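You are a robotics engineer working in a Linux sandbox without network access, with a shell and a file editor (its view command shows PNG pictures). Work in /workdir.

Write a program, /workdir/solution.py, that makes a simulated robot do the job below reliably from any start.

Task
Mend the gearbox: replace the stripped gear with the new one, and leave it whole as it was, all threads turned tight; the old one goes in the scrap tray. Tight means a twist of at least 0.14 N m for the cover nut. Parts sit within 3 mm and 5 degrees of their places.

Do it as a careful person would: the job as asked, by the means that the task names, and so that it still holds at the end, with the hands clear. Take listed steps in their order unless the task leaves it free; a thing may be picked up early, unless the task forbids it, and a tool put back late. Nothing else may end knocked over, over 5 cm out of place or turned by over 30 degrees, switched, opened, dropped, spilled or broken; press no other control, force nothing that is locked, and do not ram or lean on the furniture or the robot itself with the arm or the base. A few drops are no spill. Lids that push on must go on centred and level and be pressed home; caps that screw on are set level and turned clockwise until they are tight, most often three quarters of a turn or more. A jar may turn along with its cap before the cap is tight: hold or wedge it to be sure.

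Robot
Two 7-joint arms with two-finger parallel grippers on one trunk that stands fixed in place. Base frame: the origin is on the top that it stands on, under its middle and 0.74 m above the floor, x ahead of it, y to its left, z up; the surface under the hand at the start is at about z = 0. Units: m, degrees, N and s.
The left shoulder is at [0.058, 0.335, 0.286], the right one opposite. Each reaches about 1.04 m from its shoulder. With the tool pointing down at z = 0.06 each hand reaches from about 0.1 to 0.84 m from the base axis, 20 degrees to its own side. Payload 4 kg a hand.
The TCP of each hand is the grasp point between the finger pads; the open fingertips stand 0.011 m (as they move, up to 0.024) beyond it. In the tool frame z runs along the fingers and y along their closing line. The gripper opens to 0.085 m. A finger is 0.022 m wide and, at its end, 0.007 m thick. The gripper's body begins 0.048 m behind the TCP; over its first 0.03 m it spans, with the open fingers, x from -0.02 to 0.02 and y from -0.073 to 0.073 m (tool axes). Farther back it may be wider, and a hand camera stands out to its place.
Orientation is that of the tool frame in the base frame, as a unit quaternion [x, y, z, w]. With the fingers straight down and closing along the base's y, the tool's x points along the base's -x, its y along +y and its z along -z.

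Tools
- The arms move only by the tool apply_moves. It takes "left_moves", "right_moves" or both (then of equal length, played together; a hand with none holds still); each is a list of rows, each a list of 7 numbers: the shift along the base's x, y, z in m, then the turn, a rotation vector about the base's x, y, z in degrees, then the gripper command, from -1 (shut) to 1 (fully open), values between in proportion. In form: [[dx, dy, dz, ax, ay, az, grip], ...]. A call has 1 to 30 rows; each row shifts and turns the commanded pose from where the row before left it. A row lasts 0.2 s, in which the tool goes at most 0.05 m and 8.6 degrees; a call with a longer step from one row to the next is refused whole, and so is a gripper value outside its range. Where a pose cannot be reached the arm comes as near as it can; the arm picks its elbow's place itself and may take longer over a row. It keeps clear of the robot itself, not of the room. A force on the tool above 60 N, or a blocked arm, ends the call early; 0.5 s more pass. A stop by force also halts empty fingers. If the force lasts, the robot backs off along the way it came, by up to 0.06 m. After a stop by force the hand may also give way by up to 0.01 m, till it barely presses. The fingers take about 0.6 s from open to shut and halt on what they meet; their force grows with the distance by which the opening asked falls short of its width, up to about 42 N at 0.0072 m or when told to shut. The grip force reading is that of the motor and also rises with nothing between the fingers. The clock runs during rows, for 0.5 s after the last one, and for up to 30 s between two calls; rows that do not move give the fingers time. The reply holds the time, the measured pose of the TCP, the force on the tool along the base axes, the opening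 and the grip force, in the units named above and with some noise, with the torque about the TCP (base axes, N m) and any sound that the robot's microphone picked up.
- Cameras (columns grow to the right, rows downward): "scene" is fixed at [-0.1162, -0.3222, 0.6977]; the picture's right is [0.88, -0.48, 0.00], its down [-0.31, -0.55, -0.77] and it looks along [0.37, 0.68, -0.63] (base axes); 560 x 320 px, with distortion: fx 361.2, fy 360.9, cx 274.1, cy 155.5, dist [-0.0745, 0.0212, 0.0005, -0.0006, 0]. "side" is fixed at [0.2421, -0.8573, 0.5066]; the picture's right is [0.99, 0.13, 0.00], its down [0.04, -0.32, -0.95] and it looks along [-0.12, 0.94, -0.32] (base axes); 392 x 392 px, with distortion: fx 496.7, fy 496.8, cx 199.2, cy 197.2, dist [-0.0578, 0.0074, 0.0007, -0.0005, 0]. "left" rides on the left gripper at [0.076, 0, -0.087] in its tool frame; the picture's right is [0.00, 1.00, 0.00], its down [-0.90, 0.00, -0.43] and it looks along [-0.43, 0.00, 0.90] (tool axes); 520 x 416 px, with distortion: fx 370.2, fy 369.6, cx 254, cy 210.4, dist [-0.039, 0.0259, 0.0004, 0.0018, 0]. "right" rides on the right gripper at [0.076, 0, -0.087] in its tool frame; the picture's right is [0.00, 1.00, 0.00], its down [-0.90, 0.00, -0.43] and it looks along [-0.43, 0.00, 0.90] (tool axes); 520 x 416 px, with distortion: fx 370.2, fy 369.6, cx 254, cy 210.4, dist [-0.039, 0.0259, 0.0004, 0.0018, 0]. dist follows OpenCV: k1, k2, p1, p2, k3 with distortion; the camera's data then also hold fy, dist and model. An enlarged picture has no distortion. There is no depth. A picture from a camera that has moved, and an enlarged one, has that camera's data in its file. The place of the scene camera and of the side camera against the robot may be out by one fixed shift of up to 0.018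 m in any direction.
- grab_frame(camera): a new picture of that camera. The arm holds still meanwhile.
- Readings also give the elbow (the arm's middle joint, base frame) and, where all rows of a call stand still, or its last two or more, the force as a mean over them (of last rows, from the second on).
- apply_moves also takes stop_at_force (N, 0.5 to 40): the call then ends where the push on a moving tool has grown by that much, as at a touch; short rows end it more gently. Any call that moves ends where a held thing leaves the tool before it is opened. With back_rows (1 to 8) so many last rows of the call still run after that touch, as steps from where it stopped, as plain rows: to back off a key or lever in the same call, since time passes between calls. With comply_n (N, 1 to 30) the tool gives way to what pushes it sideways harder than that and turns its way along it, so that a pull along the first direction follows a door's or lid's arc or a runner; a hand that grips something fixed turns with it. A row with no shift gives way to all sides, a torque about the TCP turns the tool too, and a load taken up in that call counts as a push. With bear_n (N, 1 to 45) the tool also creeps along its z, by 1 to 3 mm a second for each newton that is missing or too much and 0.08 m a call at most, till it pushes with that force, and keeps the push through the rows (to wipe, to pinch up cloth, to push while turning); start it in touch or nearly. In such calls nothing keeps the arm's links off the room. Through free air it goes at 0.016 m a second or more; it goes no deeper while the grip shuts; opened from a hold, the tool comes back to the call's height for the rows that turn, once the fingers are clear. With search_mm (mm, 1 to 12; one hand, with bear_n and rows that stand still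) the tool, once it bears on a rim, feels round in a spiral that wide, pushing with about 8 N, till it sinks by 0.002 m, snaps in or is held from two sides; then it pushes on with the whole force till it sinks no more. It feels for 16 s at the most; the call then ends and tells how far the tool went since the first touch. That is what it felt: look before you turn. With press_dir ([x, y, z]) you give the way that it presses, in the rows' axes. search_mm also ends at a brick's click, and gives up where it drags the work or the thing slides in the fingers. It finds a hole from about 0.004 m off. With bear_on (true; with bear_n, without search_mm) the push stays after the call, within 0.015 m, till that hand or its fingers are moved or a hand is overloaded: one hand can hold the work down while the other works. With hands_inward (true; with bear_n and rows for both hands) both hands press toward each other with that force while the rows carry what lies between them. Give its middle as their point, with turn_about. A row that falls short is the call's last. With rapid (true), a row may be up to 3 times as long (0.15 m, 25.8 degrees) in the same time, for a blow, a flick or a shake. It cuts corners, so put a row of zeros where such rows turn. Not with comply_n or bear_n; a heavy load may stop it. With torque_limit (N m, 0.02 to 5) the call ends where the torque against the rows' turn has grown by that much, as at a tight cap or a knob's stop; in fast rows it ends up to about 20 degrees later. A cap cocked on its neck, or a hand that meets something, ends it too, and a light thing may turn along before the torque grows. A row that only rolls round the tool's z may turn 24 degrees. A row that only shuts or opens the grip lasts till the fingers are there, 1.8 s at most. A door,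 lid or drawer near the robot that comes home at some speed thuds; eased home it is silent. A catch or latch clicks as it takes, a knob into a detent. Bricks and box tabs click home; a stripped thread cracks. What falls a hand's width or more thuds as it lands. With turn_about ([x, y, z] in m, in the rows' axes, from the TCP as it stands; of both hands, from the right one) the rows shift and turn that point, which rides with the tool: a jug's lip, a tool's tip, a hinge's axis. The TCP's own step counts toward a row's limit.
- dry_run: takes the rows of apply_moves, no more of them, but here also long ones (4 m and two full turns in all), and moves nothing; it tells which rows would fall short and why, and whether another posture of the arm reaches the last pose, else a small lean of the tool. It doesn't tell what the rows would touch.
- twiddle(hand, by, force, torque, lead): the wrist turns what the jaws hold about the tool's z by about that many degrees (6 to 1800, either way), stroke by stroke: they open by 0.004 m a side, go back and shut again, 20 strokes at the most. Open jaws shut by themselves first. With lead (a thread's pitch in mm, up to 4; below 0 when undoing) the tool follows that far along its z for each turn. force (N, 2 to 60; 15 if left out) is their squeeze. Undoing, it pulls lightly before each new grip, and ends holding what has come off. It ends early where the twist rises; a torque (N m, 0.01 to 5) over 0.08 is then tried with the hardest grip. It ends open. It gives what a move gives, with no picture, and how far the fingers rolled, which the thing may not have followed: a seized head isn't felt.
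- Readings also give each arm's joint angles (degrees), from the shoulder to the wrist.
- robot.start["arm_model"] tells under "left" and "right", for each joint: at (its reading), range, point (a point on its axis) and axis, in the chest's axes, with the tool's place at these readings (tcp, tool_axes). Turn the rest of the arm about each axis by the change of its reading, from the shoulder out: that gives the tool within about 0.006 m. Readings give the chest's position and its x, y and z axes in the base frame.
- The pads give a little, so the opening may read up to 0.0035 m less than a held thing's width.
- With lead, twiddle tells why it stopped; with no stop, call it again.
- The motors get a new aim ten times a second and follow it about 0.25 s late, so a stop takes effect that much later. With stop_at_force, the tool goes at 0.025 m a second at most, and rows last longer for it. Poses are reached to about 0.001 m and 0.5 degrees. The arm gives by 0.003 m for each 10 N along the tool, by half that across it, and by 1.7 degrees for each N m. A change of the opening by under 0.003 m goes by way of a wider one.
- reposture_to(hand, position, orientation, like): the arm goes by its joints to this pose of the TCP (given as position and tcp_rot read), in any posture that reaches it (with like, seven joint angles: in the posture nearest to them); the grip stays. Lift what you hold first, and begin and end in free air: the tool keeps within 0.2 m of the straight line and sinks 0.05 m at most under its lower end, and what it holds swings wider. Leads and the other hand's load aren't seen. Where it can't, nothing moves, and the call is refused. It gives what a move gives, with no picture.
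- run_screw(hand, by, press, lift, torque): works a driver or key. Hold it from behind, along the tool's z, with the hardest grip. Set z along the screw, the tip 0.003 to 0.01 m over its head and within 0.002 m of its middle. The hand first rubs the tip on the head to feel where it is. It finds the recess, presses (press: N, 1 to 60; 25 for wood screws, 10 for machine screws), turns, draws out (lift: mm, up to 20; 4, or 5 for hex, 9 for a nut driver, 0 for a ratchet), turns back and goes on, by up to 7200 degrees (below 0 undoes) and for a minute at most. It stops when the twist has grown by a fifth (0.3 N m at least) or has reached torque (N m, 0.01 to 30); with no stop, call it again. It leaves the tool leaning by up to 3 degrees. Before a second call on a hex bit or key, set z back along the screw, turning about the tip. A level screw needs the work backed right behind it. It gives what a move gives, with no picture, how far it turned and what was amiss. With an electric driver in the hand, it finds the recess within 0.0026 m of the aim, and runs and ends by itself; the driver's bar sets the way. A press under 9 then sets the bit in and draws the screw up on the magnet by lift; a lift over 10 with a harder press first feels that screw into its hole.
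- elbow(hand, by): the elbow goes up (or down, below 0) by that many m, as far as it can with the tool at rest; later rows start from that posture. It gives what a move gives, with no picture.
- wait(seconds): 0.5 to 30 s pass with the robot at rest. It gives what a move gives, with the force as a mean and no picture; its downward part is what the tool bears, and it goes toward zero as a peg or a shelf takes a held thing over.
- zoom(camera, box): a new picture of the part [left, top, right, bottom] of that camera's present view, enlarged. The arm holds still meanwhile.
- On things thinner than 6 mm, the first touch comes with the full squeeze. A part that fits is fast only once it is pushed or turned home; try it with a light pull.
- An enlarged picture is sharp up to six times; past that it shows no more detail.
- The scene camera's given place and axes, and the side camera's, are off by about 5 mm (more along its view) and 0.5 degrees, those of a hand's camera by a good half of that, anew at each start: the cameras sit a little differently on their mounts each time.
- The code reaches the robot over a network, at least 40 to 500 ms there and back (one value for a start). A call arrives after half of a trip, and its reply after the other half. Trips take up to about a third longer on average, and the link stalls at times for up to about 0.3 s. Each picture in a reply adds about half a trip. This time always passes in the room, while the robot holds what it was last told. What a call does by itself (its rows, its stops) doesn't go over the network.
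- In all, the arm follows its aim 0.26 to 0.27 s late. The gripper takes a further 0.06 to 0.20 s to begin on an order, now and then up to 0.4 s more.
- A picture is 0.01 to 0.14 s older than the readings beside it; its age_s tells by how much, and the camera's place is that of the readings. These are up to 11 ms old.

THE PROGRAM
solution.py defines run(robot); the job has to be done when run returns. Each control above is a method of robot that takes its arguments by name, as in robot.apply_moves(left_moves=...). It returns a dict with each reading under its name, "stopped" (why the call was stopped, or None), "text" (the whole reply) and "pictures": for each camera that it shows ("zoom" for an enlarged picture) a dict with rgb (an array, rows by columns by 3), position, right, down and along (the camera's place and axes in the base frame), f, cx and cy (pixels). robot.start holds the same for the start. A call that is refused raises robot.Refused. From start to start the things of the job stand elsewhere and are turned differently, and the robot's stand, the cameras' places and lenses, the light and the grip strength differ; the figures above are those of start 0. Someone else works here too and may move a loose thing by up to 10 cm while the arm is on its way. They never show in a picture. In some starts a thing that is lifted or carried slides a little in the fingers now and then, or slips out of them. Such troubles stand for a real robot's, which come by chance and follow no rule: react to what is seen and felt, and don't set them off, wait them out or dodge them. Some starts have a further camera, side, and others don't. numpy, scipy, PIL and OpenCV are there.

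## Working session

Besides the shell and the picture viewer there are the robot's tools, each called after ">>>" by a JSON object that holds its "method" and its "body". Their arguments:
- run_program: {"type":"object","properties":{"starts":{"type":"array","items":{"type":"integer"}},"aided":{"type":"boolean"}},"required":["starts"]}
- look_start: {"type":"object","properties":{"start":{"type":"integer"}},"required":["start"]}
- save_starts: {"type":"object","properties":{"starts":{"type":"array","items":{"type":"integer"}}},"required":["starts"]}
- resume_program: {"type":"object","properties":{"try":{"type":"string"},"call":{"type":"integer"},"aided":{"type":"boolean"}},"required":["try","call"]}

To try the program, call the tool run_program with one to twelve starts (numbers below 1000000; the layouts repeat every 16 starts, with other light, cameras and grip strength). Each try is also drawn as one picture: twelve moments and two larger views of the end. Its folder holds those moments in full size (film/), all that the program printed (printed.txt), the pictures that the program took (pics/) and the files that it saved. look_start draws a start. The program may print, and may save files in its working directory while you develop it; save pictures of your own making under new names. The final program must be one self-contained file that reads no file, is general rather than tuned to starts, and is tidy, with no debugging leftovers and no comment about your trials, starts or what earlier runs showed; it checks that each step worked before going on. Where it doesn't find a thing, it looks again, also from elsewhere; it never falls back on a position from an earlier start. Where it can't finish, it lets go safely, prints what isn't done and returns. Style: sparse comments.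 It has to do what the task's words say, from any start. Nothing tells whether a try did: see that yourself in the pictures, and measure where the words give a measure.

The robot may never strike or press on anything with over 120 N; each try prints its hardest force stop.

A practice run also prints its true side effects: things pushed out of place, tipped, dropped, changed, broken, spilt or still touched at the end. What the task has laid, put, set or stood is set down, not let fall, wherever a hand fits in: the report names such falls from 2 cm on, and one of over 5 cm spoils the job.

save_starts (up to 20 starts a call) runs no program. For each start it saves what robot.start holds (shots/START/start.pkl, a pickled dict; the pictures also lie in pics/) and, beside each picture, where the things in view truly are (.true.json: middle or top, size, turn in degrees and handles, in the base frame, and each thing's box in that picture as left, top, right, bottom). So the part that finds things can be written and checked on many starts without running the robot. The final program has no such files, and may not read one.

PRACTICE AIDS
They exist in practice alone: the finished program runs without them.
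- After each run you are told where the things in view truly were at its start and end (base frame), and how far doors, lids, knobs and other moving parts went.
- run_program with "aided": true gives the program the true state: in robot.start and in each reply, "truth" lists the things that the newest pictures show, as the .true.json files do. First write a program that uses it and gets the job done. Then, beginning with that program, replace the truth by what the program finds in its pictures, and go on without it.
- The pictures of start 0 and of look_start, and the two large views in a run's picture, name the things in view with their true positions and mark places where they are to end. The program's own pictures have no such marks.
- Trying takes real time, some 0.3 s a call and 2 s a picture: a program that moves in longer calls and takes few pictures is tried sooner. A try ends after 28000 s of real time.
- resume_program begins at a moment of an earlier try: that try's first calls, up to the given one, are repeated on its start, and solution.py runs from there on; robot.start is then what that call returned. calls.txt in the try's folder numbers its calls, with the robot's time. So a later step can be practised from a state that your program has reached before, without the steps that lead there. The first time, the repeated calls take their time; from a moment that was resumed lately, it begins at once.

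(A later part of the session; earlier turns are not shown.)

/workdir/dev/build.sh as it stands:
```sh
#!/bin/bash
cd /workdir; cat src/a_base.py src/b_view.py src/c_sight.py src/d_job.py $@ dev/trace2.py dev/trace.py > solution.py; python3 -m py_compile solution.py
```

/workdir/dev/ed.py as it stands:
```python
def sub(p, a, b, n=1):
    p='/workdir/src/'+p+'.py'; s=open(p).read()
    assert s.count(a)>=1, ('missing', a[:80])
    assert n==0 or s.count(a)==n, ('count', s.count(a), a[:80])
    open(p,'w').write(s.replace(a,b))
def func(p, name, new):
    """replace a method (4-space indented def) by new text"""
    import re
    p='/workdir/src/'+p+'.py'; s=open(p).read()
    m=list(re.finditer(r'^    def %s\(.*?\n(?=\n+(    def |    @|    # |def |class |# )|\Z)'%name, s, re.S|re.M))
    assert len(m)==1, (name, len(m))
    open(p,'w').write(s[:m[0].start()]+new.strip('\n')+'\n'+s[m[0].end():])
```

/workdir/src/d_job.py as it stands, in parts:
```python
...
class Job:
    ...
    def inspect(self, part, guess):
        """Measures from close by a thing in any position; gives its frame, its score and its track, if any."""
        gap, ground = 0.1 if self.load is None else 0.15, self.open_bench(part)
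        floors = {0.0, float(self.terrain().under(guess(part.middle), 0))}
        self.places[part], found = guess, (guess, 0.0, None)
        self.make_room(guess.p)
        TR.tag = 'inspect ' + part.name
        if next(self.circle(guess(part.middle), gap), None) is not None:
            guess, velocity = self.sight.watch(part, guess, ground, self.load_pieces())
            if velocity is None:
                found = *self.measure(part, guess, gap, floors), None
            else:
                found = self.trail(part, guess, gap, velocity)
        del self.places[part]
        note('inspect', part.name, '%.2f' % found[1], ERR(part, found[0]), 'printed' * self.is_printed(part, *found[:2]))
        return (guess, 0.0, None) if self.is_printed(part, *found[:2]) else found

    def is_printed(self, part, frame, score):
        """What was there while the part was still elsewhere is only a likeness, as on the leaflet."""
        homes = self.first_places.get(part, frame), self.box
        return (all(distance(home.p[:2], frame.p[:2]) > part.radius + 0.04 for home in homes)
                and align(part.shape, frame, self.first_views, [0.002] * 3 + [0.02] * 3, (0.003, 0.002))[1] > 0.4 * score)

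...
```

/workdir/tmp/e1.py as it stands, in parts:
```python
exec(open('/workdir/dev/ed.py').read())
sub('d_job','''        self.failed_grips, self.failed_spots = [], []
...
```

```bash
cd /workdir && sed -n 500,1010p src/d_job.py
```

```text
        self.done.discard(part)
        self.parked.discard(part)
        self.tracks.pop(part, None)

    def pick(self, part):
        arm = self.arm
        note('== pick', part.name)
        for _ in range(4):
            self.make_room(self.places[part].p)
            if part in self.tracks:
                arm.wait(0.5)
            meeting = arm.time + 19
            planned = self.foresee(part, meeting)
            hover, pose = self.approach(part)
            if not self.look_before(part, meeting):
                raise Trouble(f"the {part.name} is not where it was")
            seen = self.foresee(part, self.arm.time + 4.5)
            if np.linalg.norm(seen(part.corners) - planned(part.corners), axis=1).max() < (0.011 if part in self.tracks else 0.005):
                break
        else:
            self.miss(part)
            raise Trouble(f"the {part.name} keeps moving")
        hover = arm.pose_of(seen * planned.inverse() * Frame.of_hand(hover))
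        arm.follow([hover])
        arm.settle(hover, 0.001)
        seen = self.foresee(part, self.arm.time + 2.6)
        pose = arm.pose_of(seen * planned.inverse() * Frame.of_hand(pose))
        if arm.follow([pose], 0.005, stop_at_force=4) and part not in self.tracks:
            arm.settle(pose)
        if distance(arm.frame.p, pose[:3]) < 0.0035:
            arm.grip(0.0)
            if abs(arm.width - self.hold.width) < 0.003:
                self.take_hold(part, seen)
                self.check_grasp(lifted=False)
                if seen.p[2] > 0.03 or self.is_seated(part):
                    return self.draw(0.038)
                return self.ease_out()
            arm.grip(self.hold.opening)
        self.failed_grips.append((part, *pose[3:5]))
        arm.follow([hover], 0.01)
        if part in self.tracks:
            self.miss(part)
        raise Trouble(f"no hold on the {part.name}")

    def ease_out(self):
        """Lifts the load off the bench, and from under the gearbox's overhang."""
        self.draw(0.005)
        ground, body = self.terrain(), self.arm.frame(self.body())
        for shift in np.vstack([ring(radius, 0, 12) for radius in (0, 0.005, 0.01, 0.02, 0.03)]):
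            if ground.gap(body + shift + 0.006 * UP, 0.004) > 0:
                self.arm.shift(shift + 0.005 * UP, 0.004, stop_at_force=5)
                break
        self.check_load()

    def lose_load(self, how):
        part, self.load = self.load, None
        self.places[part] = self.arm.frame * self.grasp
        self.miss(part)
        raise Trouble(f"the {part.name} {how}")

    def check_load(self):
        if self.load is not None and self.arm.width < self.hold.width - 0.004:
            self.lose_load("has slipped out")

    def check_grasp(self, lifted=True):
        """Updates how the load sits in the fingers; false if that cannot be made out."""
        TR.tag = 'held ' + self.load.name
        seen = self.sight.held(self.load, self.grasp, lifted)
        self.grasp = seen or self.grasp
        return seen is not None

    def draw(self, by):
        """Lifts the load clear; if it sticks, it is lowered and let go."""
        arm, top = self.arm, self.arm.pose[2] + by
        for options in ({"stop_at_force": 10}, {"stop_at_force": 15, "comply_n": 2}):
            arm.shift((top - arm.pose[2]) * UP, 0.004, **options)
            self.check_load()
            if arm.pose[2] > top - 0.003:
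                return
            arm.play([arm.row()] * 5, comply_n=1)
        arm.shift((top - by - arm.pose[2]) * UP, 0.003, stop_at_force=3)
        arm.grip(self.hold.opening)
        self.lose_load("sticks")

    # Putting down

    @property
    def slant(self):
        """The hand's lean that holds the load upright."""
        return bearing(self.grasp.R[0, 2], -self.grasp.R[2, 2])

    def hold_pose(self, point, yaw, tilt=0.0):
        """The pose that puts the load at the point; the cover is kept square to the yaw."""
        angles = [yaw, wrap(self.slant + tilt), 0.0]
        if self.load is COVER:
            angles[0] -= wrap(Frame(R=attitude(0, self.slant) @ self.grasp.R).heading, 180)
        pose = np.r_[point - attitude(*angles) @ self.grasp.p, angles]
        return pose + RISE * max(0.0, 0.0008 - Frame.of_hand(pose)(hand_points(self.hold.width))[:, 2].min())

    def ways_to(self, point):
        now = self.arm.pose[3]
        if self.load is COVER:
            yaws = np.arange(-720, 361, 360) + self.box.heading + 180 * (self.grasp.R[1, 1] < 0)
        else:
            yaws = np.arange(-720, 361, 15) + self.box.heading
        return [(point, yaw, 0) for yaw in sorted(yaws[(yaws > -292) & (yaws < 80)], key=lambda yaw: abs(yaw - now) + abs(yaw + 240) / 2)]

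    def free_spots(self):
        """Ways to set the load down on the bench, upright if it can be and else as it would lie."""
        part, ground = self.load, self.terrain()
        for other, frame in self.places.items():
            if other is TRAY:
                ground.add(ground.inside(frame, TRAY_SIZE), TRAY_RIM)
            elif other is not part and other in (NEW_GEAR, NUT):
                ground.add(ground.within(frame(other.middle), other.radius + 0.008), 0.05)
        for point in self.failed_spots:
            ground.add(ground.within(point, 0.035), 0.05)
        grid = block((0.0, 0.34), (-0.14, 0.48), (0, 0), 0.01)
        grid = grid[(grid[:, 0] > self.arm.left_base[0] + 0.13) | (grid[:, 1] < self.arm.left_base[1])]
        for rest in part.rests:
            options, tried = [], []
            for tilt in {rest, -rest}:
                if strain(wrap(self.slant + tilt)) > 1.15:
                    continue
                for yaw in range(-270, -89 if abs(self.slant) < 30 else 61, 15 if part is COVER else 30):
                    R = attitude(yaw, self.slant + tilt) @ self.grasp.R
                    origin = -(part.corners @ R.T)[:, 2].min() * UP if rest else np.zeros(3)
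                    hand = Frame.of_hand(self.hold_pose(origin, yaw, tilt))
                    thing = (hand * self.grasp)(part.points)
                    near = grid[(ground.gap(grid[:, None] + thing, 0.008) > -0.002) & (self.arm.bend(hand, grid) > LEAST_BEND)]
                    points = np.vstack([hand(hand_points(self.hold.opening + 0.01)), thing]) + 0.003 * UP
                    room = sum(ground.gap(near[:, None] + points, margin) > 0 for margin in (0.006, 0.012, 0.018, 0.024))
                    cost = np.linalg.norm(near - self.box.p, axis=1) - 0.03 * room + abs(yaw - self.arm.pose[3]) * 0.0003
                    cost += 2 * np.maximum(0, 0.2 - np.linalg.norm(near[:, :2] - self.arm.left_base, axis=1))
                    cost += 4 * np.maximum(0, 0.06 - near[:, 0])
                    if rest:
                        cost += 0.15 * self.regrip_blocks(ground, hand * self.grasp, near)
                    options += [(c, yaw, tilt, *spot) for c, spot in zip(cost[room > 0], near[room > 0] + origin)]
            for _, yaw, tilt, *point in sorted(options):
                if all(distance(point, other) > 0.03 or abs(yaw - other_yaw) > 30 for other, other_yaw in tried):
                    tried.append((point, yaw))
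                    yield np.array(point), yaw, tilt
                    if len(tried) > 20:
                        break

    def regrip_blocks(self, ground, frame, spots):
        """For a load laid on its side at each of the spots: in how many ways the grip that stands it up is hindered."""
        hold, stem = self.load.holds[0], bearing(frame.R[1, 2], frame.R[0, 2])
        blocks = np.zeros(len(spots))
        for yaw, lean in ((stem, 55), (stem + 180, -35)):
            pose = self.grip_pose(frame, hold, (yaw, lean, 0)) + 0.01 * RISE
            hand = Frame.of_hand(pose)
            blocks += (ground.gap(spots[:, None] + hand(hand_points(hold.opening)), 0.008) < 0) | (self.arm.bend(hand, spots) < 2 * LEAST_BEND)
        return blocks

    def bring(self, ways, above):
        """Carries the load over the first of the places that can be reached, and checks how it sits in the fingers."""
        ground = self.terrain()
        fingers = np.vstack([hand_points(self.hold.opening), hand_points(self.hold.width)])
        for way in ways:
            pose = self.hold_pose(*way)
            hover = pose + above * RISE
            hover += RISE * np.clip(0.006 - ground.gap(Frame.of_hand(hover)(self.body()), 0.004), 0, 0.04)
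            try:
                arrived = self.admits(ground, pose, fingers) and self.go(hover, [pose], ground)
            except Trouble:
                if self.load is not None:
                    self.failed_spots.append(way[0])
                raise
            if arrived:
                self.check_grasp()
                return way
        raise NoWay(f"there is no way to put the {self.load.name} down")

    def lower(self, way, entry):
        """Lowers the load till it rests, letting it find its guide; true if it got all the way down."""
        arm, goal = self.arm, self.hold_pose(*way)
        mouth = goal + (entry + 0.003) * RISE

        def short():
            self.check_load()
            return arm.pose[2] - goal[2]

        if arm.follow([mouth], 0.005, stop_at_force=4):
            arm.settle(mouth, 0.0004)
            arm.shift(-(short() + 0.003) * UP, 0.002, stop_at_force=3)
        if entry:
            arm.play([arm.row()] * 12, bear_n=5, comply_n=1.5, press_dir=[0, 0, -1])
            if max(0.0025, entry / 2) < short() < entry + 0.0025:
                note('SEARCH', 1000 * short())
                arm.play([arm.row()] * 2, bear_n=8, search_mm=4, press_dir=[0, 0, -1])
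        note('short', 1000 * short())
        return -0.004 < short() < (0.0028 if entry else 0.0035)

    def release(self, seated=False):
        part, arm = self.load, self.arm
        frame = self.box * Frame(part.seat) if seated else arm.frame * self.grasp
        arm.grip(self.hold.opening)
        self.load = None
        self.register(part, frame)
        arm.shift(0.03 * UP)
        if self.look(part):
            self.review(part)

    def set_down(self):
        part = self.load
        note('== set down', part.name)
        way = self.bring(self.free_spots(), 0.05)
        if not self.lower(way, 0):
            self.arm.shift(0.03 * UP)
            before = self.grasp
            self.check_grasp()
            if distance(before.p, self.grasp.p) < 0.002 or not self.lower(way, 0):
                self.failed_spots.append(way[0])
                raise Trouble(f"the {part.name} does not come down to the bench")
        self.release()
        if way[2]:
            self.failed_spots.append(way[0])
            self.miss(part)

    def let_go(self):
        """Puts the load down by feel alone."""
        arm, part = self.arm, self.load
        arm.shift(max(0.0, 0.17 - arm.pose[2]) * UP, 0.005, stop_at_force=10)
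        with suppress(Trouble):
            poses = (self.hold_pose(*way) for way in self.free_spots())
            any(self.go(np.r_[pose[:2], 0.17, pose[3:]], [pose]) for pose in poses)
        if self.load is not None:
            arm.shift(-arm.pose[2] * UP, 0.005, stop_at_force=3)
            self.load, self.places[part] = None, arm.frame * self.grasp
            self.miss(part)
        arm.grip(self.hold.opening)
        arm.shift(0.05 * UP, 0.005, stop_at_force=10)

    def put_in(self, host, offset, entry):
        """Puts the load in the tray or in the parked cover, wherever that is by now."""
        note('== put in', host.name)
        for _ in range(4):
            point = self.places[host](offset)
            self.make_room(point)
            way = self.bring(self.ways_to(point), 0.045)
            if not self.look(host):
                raise Trouble(f"the {host.name} is not where it was")
            way = (self.places[host](offset), *way[1:])
            if distance(point, way[0]) < 0.005:
                self.arm.follow([self.hold_pose(*way) + 0.03 * RISE], 0.01)
                if self.lower(way, entry):
                    return self.release()
                self.draw(0.02)
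        raise NoWay(f"the {self.load.name} does not go into the {host.name}")

    def seat(self):
        """Puts the load in its place in the gearbox, and keeps hold of it."""
        part, arm = self.load, self.arm
        note('== seat', part.name)
        point = self.box([*part.seat[:2], STUD_TOP - part.entry] if part is NUT else part.seat)
        self.make_room(self.box(NUT.seat))
        for _ in range(3):
            way = self.bring(self.ways_to(point), 0.016 if part is NUT else 0.045)
            if part is COVER:
                top = self.places[SPINDLE](0.059 * UP) - self.box(SPINDLE.seat)
                over_spindle = self.hold_pose(point + top * [1, 1, 0] + 0.036 * UP, way[1])
                arm.follow([over_spindle])
                arm.settle(over_spindle)
                arm.shift(-0.012 * UP, 0.002, stop_at_force=3)
            if self.lower(way, part.entry):
                return way
            self.draw(max(0.005, self.hold_pose(*way)[2] + 0.04 - arm.pose[2]))
        if part is not NEW_GEAR:
            self.done.discard(ORDER[ORDER.index(part) - 1])
        raise NoWay(f"the {part.name} does not go home")

    # The nut

    def nut_pose(self, foot, yaw):
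        """The fingers stay well above the cover, lest they drag it round."""
        return self.grip_pose(Frame([*self.box(NUT.seat)[:2], foot + 0.002]), NUT.holds[0], (yaw, 0, 0), -NUT_OFFSET)

    def reach_nut(self, foot):
        """Brings the open fingers round the nut on its stud; gives the yaws between which they can turn it."""
        arm, self.hold = self.arm, NUT.holds[0]
        self.make_room(self.box(NUT.seat))
        arm.grip(self.hold.opening)
        if distance(arm.frame.p, self.nut_pose(foot, arm.pose[3])[:3]) > 0.006:
            if not any(self.go(self.nut_pose(foot + 0.026, yaw), [self.nut_pose(foot, yaw)]) for yaw in (-210, -180, -240, -135)):
                raise NoWay("the nut is out of reach")
            pose = self.nut_pose(foot, arm.pose[3])
            arm.settle(pose + 0.026 * RISE, 0.001)
            if not arm.follow([pose], 0.005, stop_at_force=4):
                self.miss(NUT)
                raise Trouble("the fingers met something beside the nut")
        now = arm.pose[3]
        low, high = (next((yaw for yaw in yaws if arm.reaches([self.nut_pose(foot, at) for at in np.linspace(now, yaw, 6)])), now)
                     for yaws in (range(-285, int(now), 15), range(max(-90, int(now)), int(now), -15)))
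        if high - low < 45:
            raise NoWay("there is no room to turn the nut")
        note('span', low, high)
        return low, min(high, low + 192)

    def regrip_nut(self, foot, yaw):
        """The open fingers turn back above the gear's stem, which stands close by."""
        arm, goal, above = self.arm, self.nut_pose(foot, yaw), self.nut_pose(foot + 0.007, self.arm.pose[3])
        arm.set_opening(self.hold.opening)
        arm.play([arm.row(), arm.row(above[:3] - arm.frame.p), *arm.stroke(yaw - arm.pose[3], 0), arm.row(-0.007 * UP)])
        arm.settle(goal, 0.0009)
        arm.grip(0.0)
        if abs(arm.width - self.hold.width) > 0.003:
            arm.grip(self.hold.opening)
            self.miss(NUT)
            raise Trouble("no hold on the nut")

    def unscrew(self):
        note('== unscrew')
        arm, foot, turned = self.arm, self.places[NUT].p[2], 0.0
        self.done.discard(NUT)
        low, high = self.reach_nut(foot)
        while turned < 3600:
            self.regrip_nut(foot, low)
            start = arm.pose[3]
            arm.play(arm.stroke(high - start, (high - start) / 360 * PITCH, 12 if turned else 8))
            angle = max(arm.pose[3] - start, 10)
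            turned, foot = turned + angle, min(foot + angle / 360 * PITCH, STUD_TOP - NUT.entry)
            self.places[NUT] = self.box * Frame([*NUT.seat[:2], foot])
            gripped = arm.frame
            arm.shift(0.006 * UP, 0.001, stop_at_force=4)
            if arm.pose[2] > gripped.p[2] + 0.004 or arm.width < self.hold.width - 0.004:
                note('turned', turned)
                self.take_hold(NUT, arm.frame * gripped.inverse() * self.places[NUT])
                return self.draw(0.008)
        raise Trouble("the nut does not come off")

    def run_down(self, low, high):
        """Screws the nut on till it meets the cover."""
        arm, foot, turned, jams = self.arm, self.places[NUT].p[2], 0.0, 0
        while turned < 3600 and jams < 3:
            self.regrip_nut(foot, high)
            start = arm.pose[3]
            if turned < 350 and foot > NUT.seat[2] + 0.004:
                arm.play(arm.stroke(low - start, 0, 8), bear_n=4, comply_n=2)
            else:
                arm.play(arm.stroke(low - start, (low - start) / 360 * PITCH), torque_limit=0.08)
            angle = max(start - arm.pose[3], 10)
            turned, foot = turned + angle, max(foot - angle / 360 * PITCH, NUT.seat[2])
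            self.places[NUT] = self.box * Frame([*NUT.seat[:2], foot])
            if arm.stopped:
                if self.nut_gap() < 0.002:
                    return True
                jams += 1
        return False

    def nut_gap(self):
        TR.tag = 'gap nut'
        seat = self.box * Frame(NUT.seat)
        views = self.sight.close_up(NUT, seat, 0.015)
        fits = [align(NUT.shape, seat * Frame(gap * UP), views, [0.0002, 0.0002, 0.004, 0, 0, 0], Sight.FINE[1:])
                for gap in (0, 0.003, 0.006)]
        frame, score = max(fits, key=lambda fit: fit[1])
        note('nut gap', 1000 * (frame.p[2] - seat.p[2]), '%.2f' % score, ERR(NUT, frame))
        return frame.p[2] - seat.p[2] if score > 0.4 else math.inf

    def tighten(self):
        note('== tighten')
        arm = self.arm
        low, high = self.reach_nut(self.places[NUT].p[2])
        if not self.run_down(low, high):
            self.unscrew()
            self.park(NUT)
            self.miss(NUT)
            raise Trouble("the nut does not run down its thread")
        # A weak grip slips on the knurl and takes more strokes to draw the nut tight.
        note('== slip')
        strokes, firm = int(np.clip(round(12 - arm.reply["right_grasp_force"] / 4), 2, 9)), 0
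        for _ in range(strokes):
            self.regrip_nut(NUT.seat[2], min(high, (low + high) / 2 + 30))
            arm.play(arm.stroke(-min(60, high - low), 0, 2), torque_limit=0.25)
            firm += arm.stopped
            note('twist', arm.reply["right_moment"][2])
            if firm == 2:
                break
        arm.grip(self.hold.opening)
        arm.shift(0.045 * UP)
        arm.grip(0.085)

    def check_closed(self):
        if not any(self.go((*self.box.p[:2], 0.13, yaw, 0, 0)) for yaw in (-270, -225, -180)):
            raise NoWay("the gearbox cannot be looked at")
        if not self.look(COVER) or not self.is_seated(COVER):
            self.done.discard(COVER)
            raise Trouble("the cover has shifted under the nut")
        if self.nut_gap() > 0.0025:
            self.miss(NUT)
            raise Trouble("the nut is not down on the cover")

    # The course of the job

    def take(self, part):
        if self.load not in (None, part):
            self.park(self.load)
        if self.load is None:
            if part is NUT and self.is_seated(NUT):
                self.unscrew()
            else:
                self.pick(part)

    def park(self, part):
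        self.take(part)
        try:
            if part is SPINDLE and COVER in self.parked and self.places[COVER].tilt < 3:
                self.put_in(COVER, (NUT.seat[0], 0, 0.001), SPINDLE.entry)
        except NoWay:
            pass
        if self.load is not None:
            self.set_down()
        self.parked.add(part)

    def install(self, part):
        if part is not NUT or self.load is not None or not self.is_seated(NUT):
            self.take(part)
            if abs(self.slant) > 27:
                return self.park(part)
            try:
                if part is OLD_GEAR:
                    return self.put_in(TRAY, TRAY_FLOOR * UP, 0)
                way = self.seat()
            except NoWay:
                self.park(part)
                raise
            if part is not NUT:
                return self.release(seated=True)
            self.load, self.places[NUT] = None, Frame(way[0])
        self.tighten()
        self.check_closed()
        self.done.add(NUT)

    def step(self):
        if TRAY not in self.places and TRAY not in self.missing:
            return self.survey()
        if self.missing:
            return self.find(self.missing[0])
        wanted = next(part for part in ORDER if part not in self.done)
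        stray = wanted is OLD_GEAR and (np.abs(self.box.inverse()(self.places[OLD_GEAR].p)[:2]) > np.divide(HOUSING_SIZE, 2)).any()
        for part in reversed(ORDER[max(ORDER.index(wanted) + 1, 2):]):
            if part not in self.parked and not stray:
                return self.park(part)
        self.install(wanted)
        if wanted is NUT and self.upset:
            self.upset = False
            self.missing += [TRAY, OLD_GEAR]

    def back_off(self, trouble):
        """After a failed step: up and away, with whatever is still in the fingers."""
        arm = self.arm
        self.upset |= OLD_GEAR in self.done and distance(arm.frame.p[:2], self.places[TRAY].p[:2]) < 0.12
        if self.load is None and arm.width > 0.004:
            arm.grip(max(arm.width + 0.008, 0.0425 * (arm.command + 1)))
        if arm.pose[2] < 0.14:
            arm.shift(0.035 * UP, 0.005, stop_at_force=10)
        if self.load is not None and arm.width > self.hold.width - 0.004 and not self.check_grasp():
            self.let_go()
        if isinstance(trouble, NoWay):
            if distance(arm.frame.p[:2], arm.left_base) < 0.18:
                arm.left_away(arm.frame.p)
            with suppress(Trouble):
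                self.retreat()

    def work(self):
        troubles = 0
        for _ in range(60):
            if len(self.done) == len(ORDER) and not self.missing:
                return
            try:
                self.check_load()
                self.unwind()
                self.step()
            except (Trouble, self.arm.robot.Refused) as trouble:
                print(f"{trouble}.".capitalize()); note('TROUBLE', trouble)
                self.back_off(trouble)
                troubles += 1
                if troubles > 14:
                    break
        raise Stuck("too much has gone wrong")

    def leave(self):
        """Sets down what is still held and takes the hand clear."""
        for _ in range(3):
            try:
                self.check_load()
                if self.load is not None:
                    self.set_down()
            except Trouble as trouble:
                self.back_off(trouble)
        if self.load is not None:
            self.let_go()
        self.arm.shift(max(0.0, 0.22 - self.arm.pose[2]) * UP, 0.02)
        self.arm.grip(0.085)


def run(robot):
    job = Job(robot)
    try:
        job.work()
        print("The gearbox is mended.")
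    except Exception as reason:
        note(traceback.format_exc())
        print(f"Not finished: {reason}. Not in place: {', '.join(part.name for part in ORDER if part not in job.done)}.")
    job.leave()
```

```bash
cd /workdir && python3 - <<'E'
exec(open('/workdir/dev/ed.py').read())
sub('d_job',"'printed' * self.is_printed(part, *found[:2]))","'printed' * bool(self.is_printed(part, *found[:2])))")
E
dev/build.sh && cat dev/trace2.py dev/trace.py | head -150; cat dev/x8.py; cat dev/lg.sh
```

```text
def ERR(part, frame):
    x = TR.truth.get(NAMES.get(part.name, part.name))
    if x is None: return 'at %s t%.0f h%.1f' % (np.round(1000 * frame(part.middle), 1).tolist(), frame.tilt, frame.heading)
    h = part.corners[:, 2].max()
    return 'err %s t%.0f/%.0f' % (np.round(1000 * (frame([0, 0, h / 2]) - x['centre']), 1).tolist(), frame.tilt, x['tilt'])


import pickle, time, traceback
NAMES = {'cover nut': 'nut', 'gear cover': 'cover', 'clutch spindle': 'spindle', 'stripped gear': 'stripped gear', 'new gear': 'new gear', 'scrap tray': 'tray'}
class Traced:
    def __init__(self, robot):
        self._r = robot; self.start = robot.start; self.Refused = robot.Refused; self.truth = {}; self.n = 0
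        self.f = open('log.txt', 'w'); self.jf = open('joints.txt', 'w'); self.pf = open('pics.pkl', 'wb'); self.shown = {}; self.tag = ''; self.last = robot.start
        self._upd(robot.start)
    def _upd(self, r):
        t = r.get('truth') or []
        for x in (t['things'] if isinstance(t, dict) else t):
            if 'centre' in x: self.truth[NAMES.get(x['name'], x['name'])] = x
    def note(self, *a):
        self.f.write('# ' + ' '.join(str(np.round(x, 4).tolist()) if isinstance(x, (np.ndarray, float)) else str(x) for x in a) + '\n'); self.f.flush()
    def __getattr__(self, name):
        fn = getattr(self._r, name)
        def call(**k):
            self.n += 1
            try: r = fn(**k)
            except self.Refused as e:
                self.f.write('%d %s REFUSED %s\n' % (self.n, name, str(e)[:200])); raise
            self._upd(r)
            if name == 'dry_run':
                self.f.write('%d dry %s\n' % (self.n, 'no %d: ' % len(k['right_moves']) + r['text'].replace('\n', ' | ')[:300] if 'fall short' in r['text'] else 'ok')); return r
            if name in ('grab_frame', 'zoom'):
                p = dict(r['pictures']['zoom' if name == 'zoom' else k['camera']]); p['png'] = cv2.imencode('.png', p.pop('rgb'))[1]
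                p.update(n=self.n, tag=self.tag, cam=k['camera'], truth=dict(self.truth), tcp=self.last['right_position'], quat=self.last['right_tcp_rot'], w=self.last['right_grip_width'])
                pickle.dump(p, self.pf); self.pf.flush(); self.f.write('%d pic %s\n' % (self.n, self.tag)); return r
            self.last = r
            R = Rotation.from_quat(r['right_tcp_rot']).as_matrix(); g = r['right_joint angles'][6] - 100
            ch = ''
            for n_, x in self.truth.items():
                v = (x['centre'], x['yaw'], x['tilt'])
                if self.shown.get(n_) != v:
                    self.shown[n_] = v; ch += ' %s%s y%.0f t%.0f' % (n_[:5], [round(c * 1000) for c in x['centre']], x['yaw'], x['tilt'])
            extra = ' | '.join(x for x in r['text'].split('\n') if x.strip() and not x.startswith(('left_', 'right_', 'chest', 'time_s', 'truth', 'right joints', 'left joints')))
            ch = ' E%s' % [round(c * 100) for c in r['right_elbow']] + ch
            self.jf.write(repr((self.n, name, r['right_joint angles'], r['right_elbow'], r['right_position'], r['right_tcp_rot'], k.get('right_moves'))) + '\n'); self.jf.flush()
            self.f.write('%d %s t%.1f [%.1f %.1f %.1f] y%.1f l%.1f F%s M%s w%.1f g%.0f %s%s %s\n' % (self.n, name[:3] + (str(len(k['right_moves'])) if 'right_moves' in k else ''), r['time_s'], *[c * 1000 for c in r['right_position']],
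                g + wrap(math.degrees(math.atan2(-R[0, 1], R[1, 1])) - g), math.degrees(math.atan2(R[2, 0], -R[2, 2])), r['right_contact_force'], r['right_moment'], r['right_grip_width'] * 1000, r['right_grasp_force'],
                ','.join('%s=%s' % (a[:4], b) for a, b in k.items() if a not in ('right_moves', 'hand', 'position', 'orientation', 'like')), ch, extra[:260])); self.f.flush()
            return r
        return call

_run = run
def run(robot):
    global TR
    TR = Traced(robot); t0 = time.time()
    try: _run(TR)
    except Exception:
        TR.note(traceback.format_exc()); print(traceback.format_exc()[-900:])
    print('sim %.0f s, real %.0f s, %d calls' % (TR.last['time_s'], time.time() - t0, TR.n))
def note(*a): TR.note(*a)

def work(self):
    self.survey(); arm = self.arm
    rng = np.random.default_rng(int(1e4 * TR.start['right_position'][0] + 1e5 * TR.start['left_position'][0]) + 13)
    for k in range(5):
        t0 = arm.time; troubles = []; dropped = False; state = ''
        for _ in range(9):
            try:
                self.check_load()
                if self.missing: self.find(self.missing[0]); continue
                if NUT not in self.parked: self.park(NUT); continue
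                self.take(COVER)
                if abs(self.slant) > 27: self.park(COVER); continue
                if dropped: break
                off = np.array([rng.uniform(-0.022, 0.022), rng.uniform(-0.04, 0.04), 0.09 + rng.uniform(0.002, 0.012)])
                way = self.ways_to(self.box.p + off)[0]
                pose = self.hold_pose(way[0], way[1] + rng.choice([0, 0, rng.uniform(-5, 25)]))
                if not self.go(pose): print('no go'); continue
                arm.grip(0.062); arm.wait(1); arm.grip(0.07); dropped = True
                c = TR.truth['cover']; state = '%s y%d t%d' % (np.round(1000 * (np.array(c['centre']) - self.box.p)).astype(int), c['yaw'], c['tilt'])
                note('DROP', state); self.lose_load('is dropped')
            except Trouble as trouble:
                note('TROUBLE', trouble); troubles.append(str(trouble)[4:]); self.back_off(trouble)
            except Stuck as trouble:
                troubles.append('STUCK'); dropped = False; break
        if not dropped or self.load is not COVER:
            print(state, 'FAILED', troubles[1:]); return
        print(state, 'ok %.0f s' % (arm.time - t0), troubles[1:])
Job.work = work
#!/bin/bash
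# lg.sh run from to : compact log
awk -v a=$2 -v b=$3 '{ if ($1+0>0) n=$1+0; if (n>=a && n<=b) print }' /workdir/runs/$1/log.txt | sed -E 's/right hand out of reach, approached as far as the arm can/OOR/; s/stopped in row ([0-9]+) \(right hand\): /S\1 /; s/the force on the tool changed by as much as was asked/force/; s/; the commanded pose.*//; s/right hand would fall short: row [0-9, ]+//; s/stops so far: [0-9]+//; s/the arm would meet //; s/; (no clear|another) posture.*//; s/ \(1 is at the shoulder\)//' | awk '{ if ($2=="dry") { d++; if (d<=2) print } else { if (d>2) print "  ..." d " dry"; d=0; print } }' | cut -c1-${4:-190}
```

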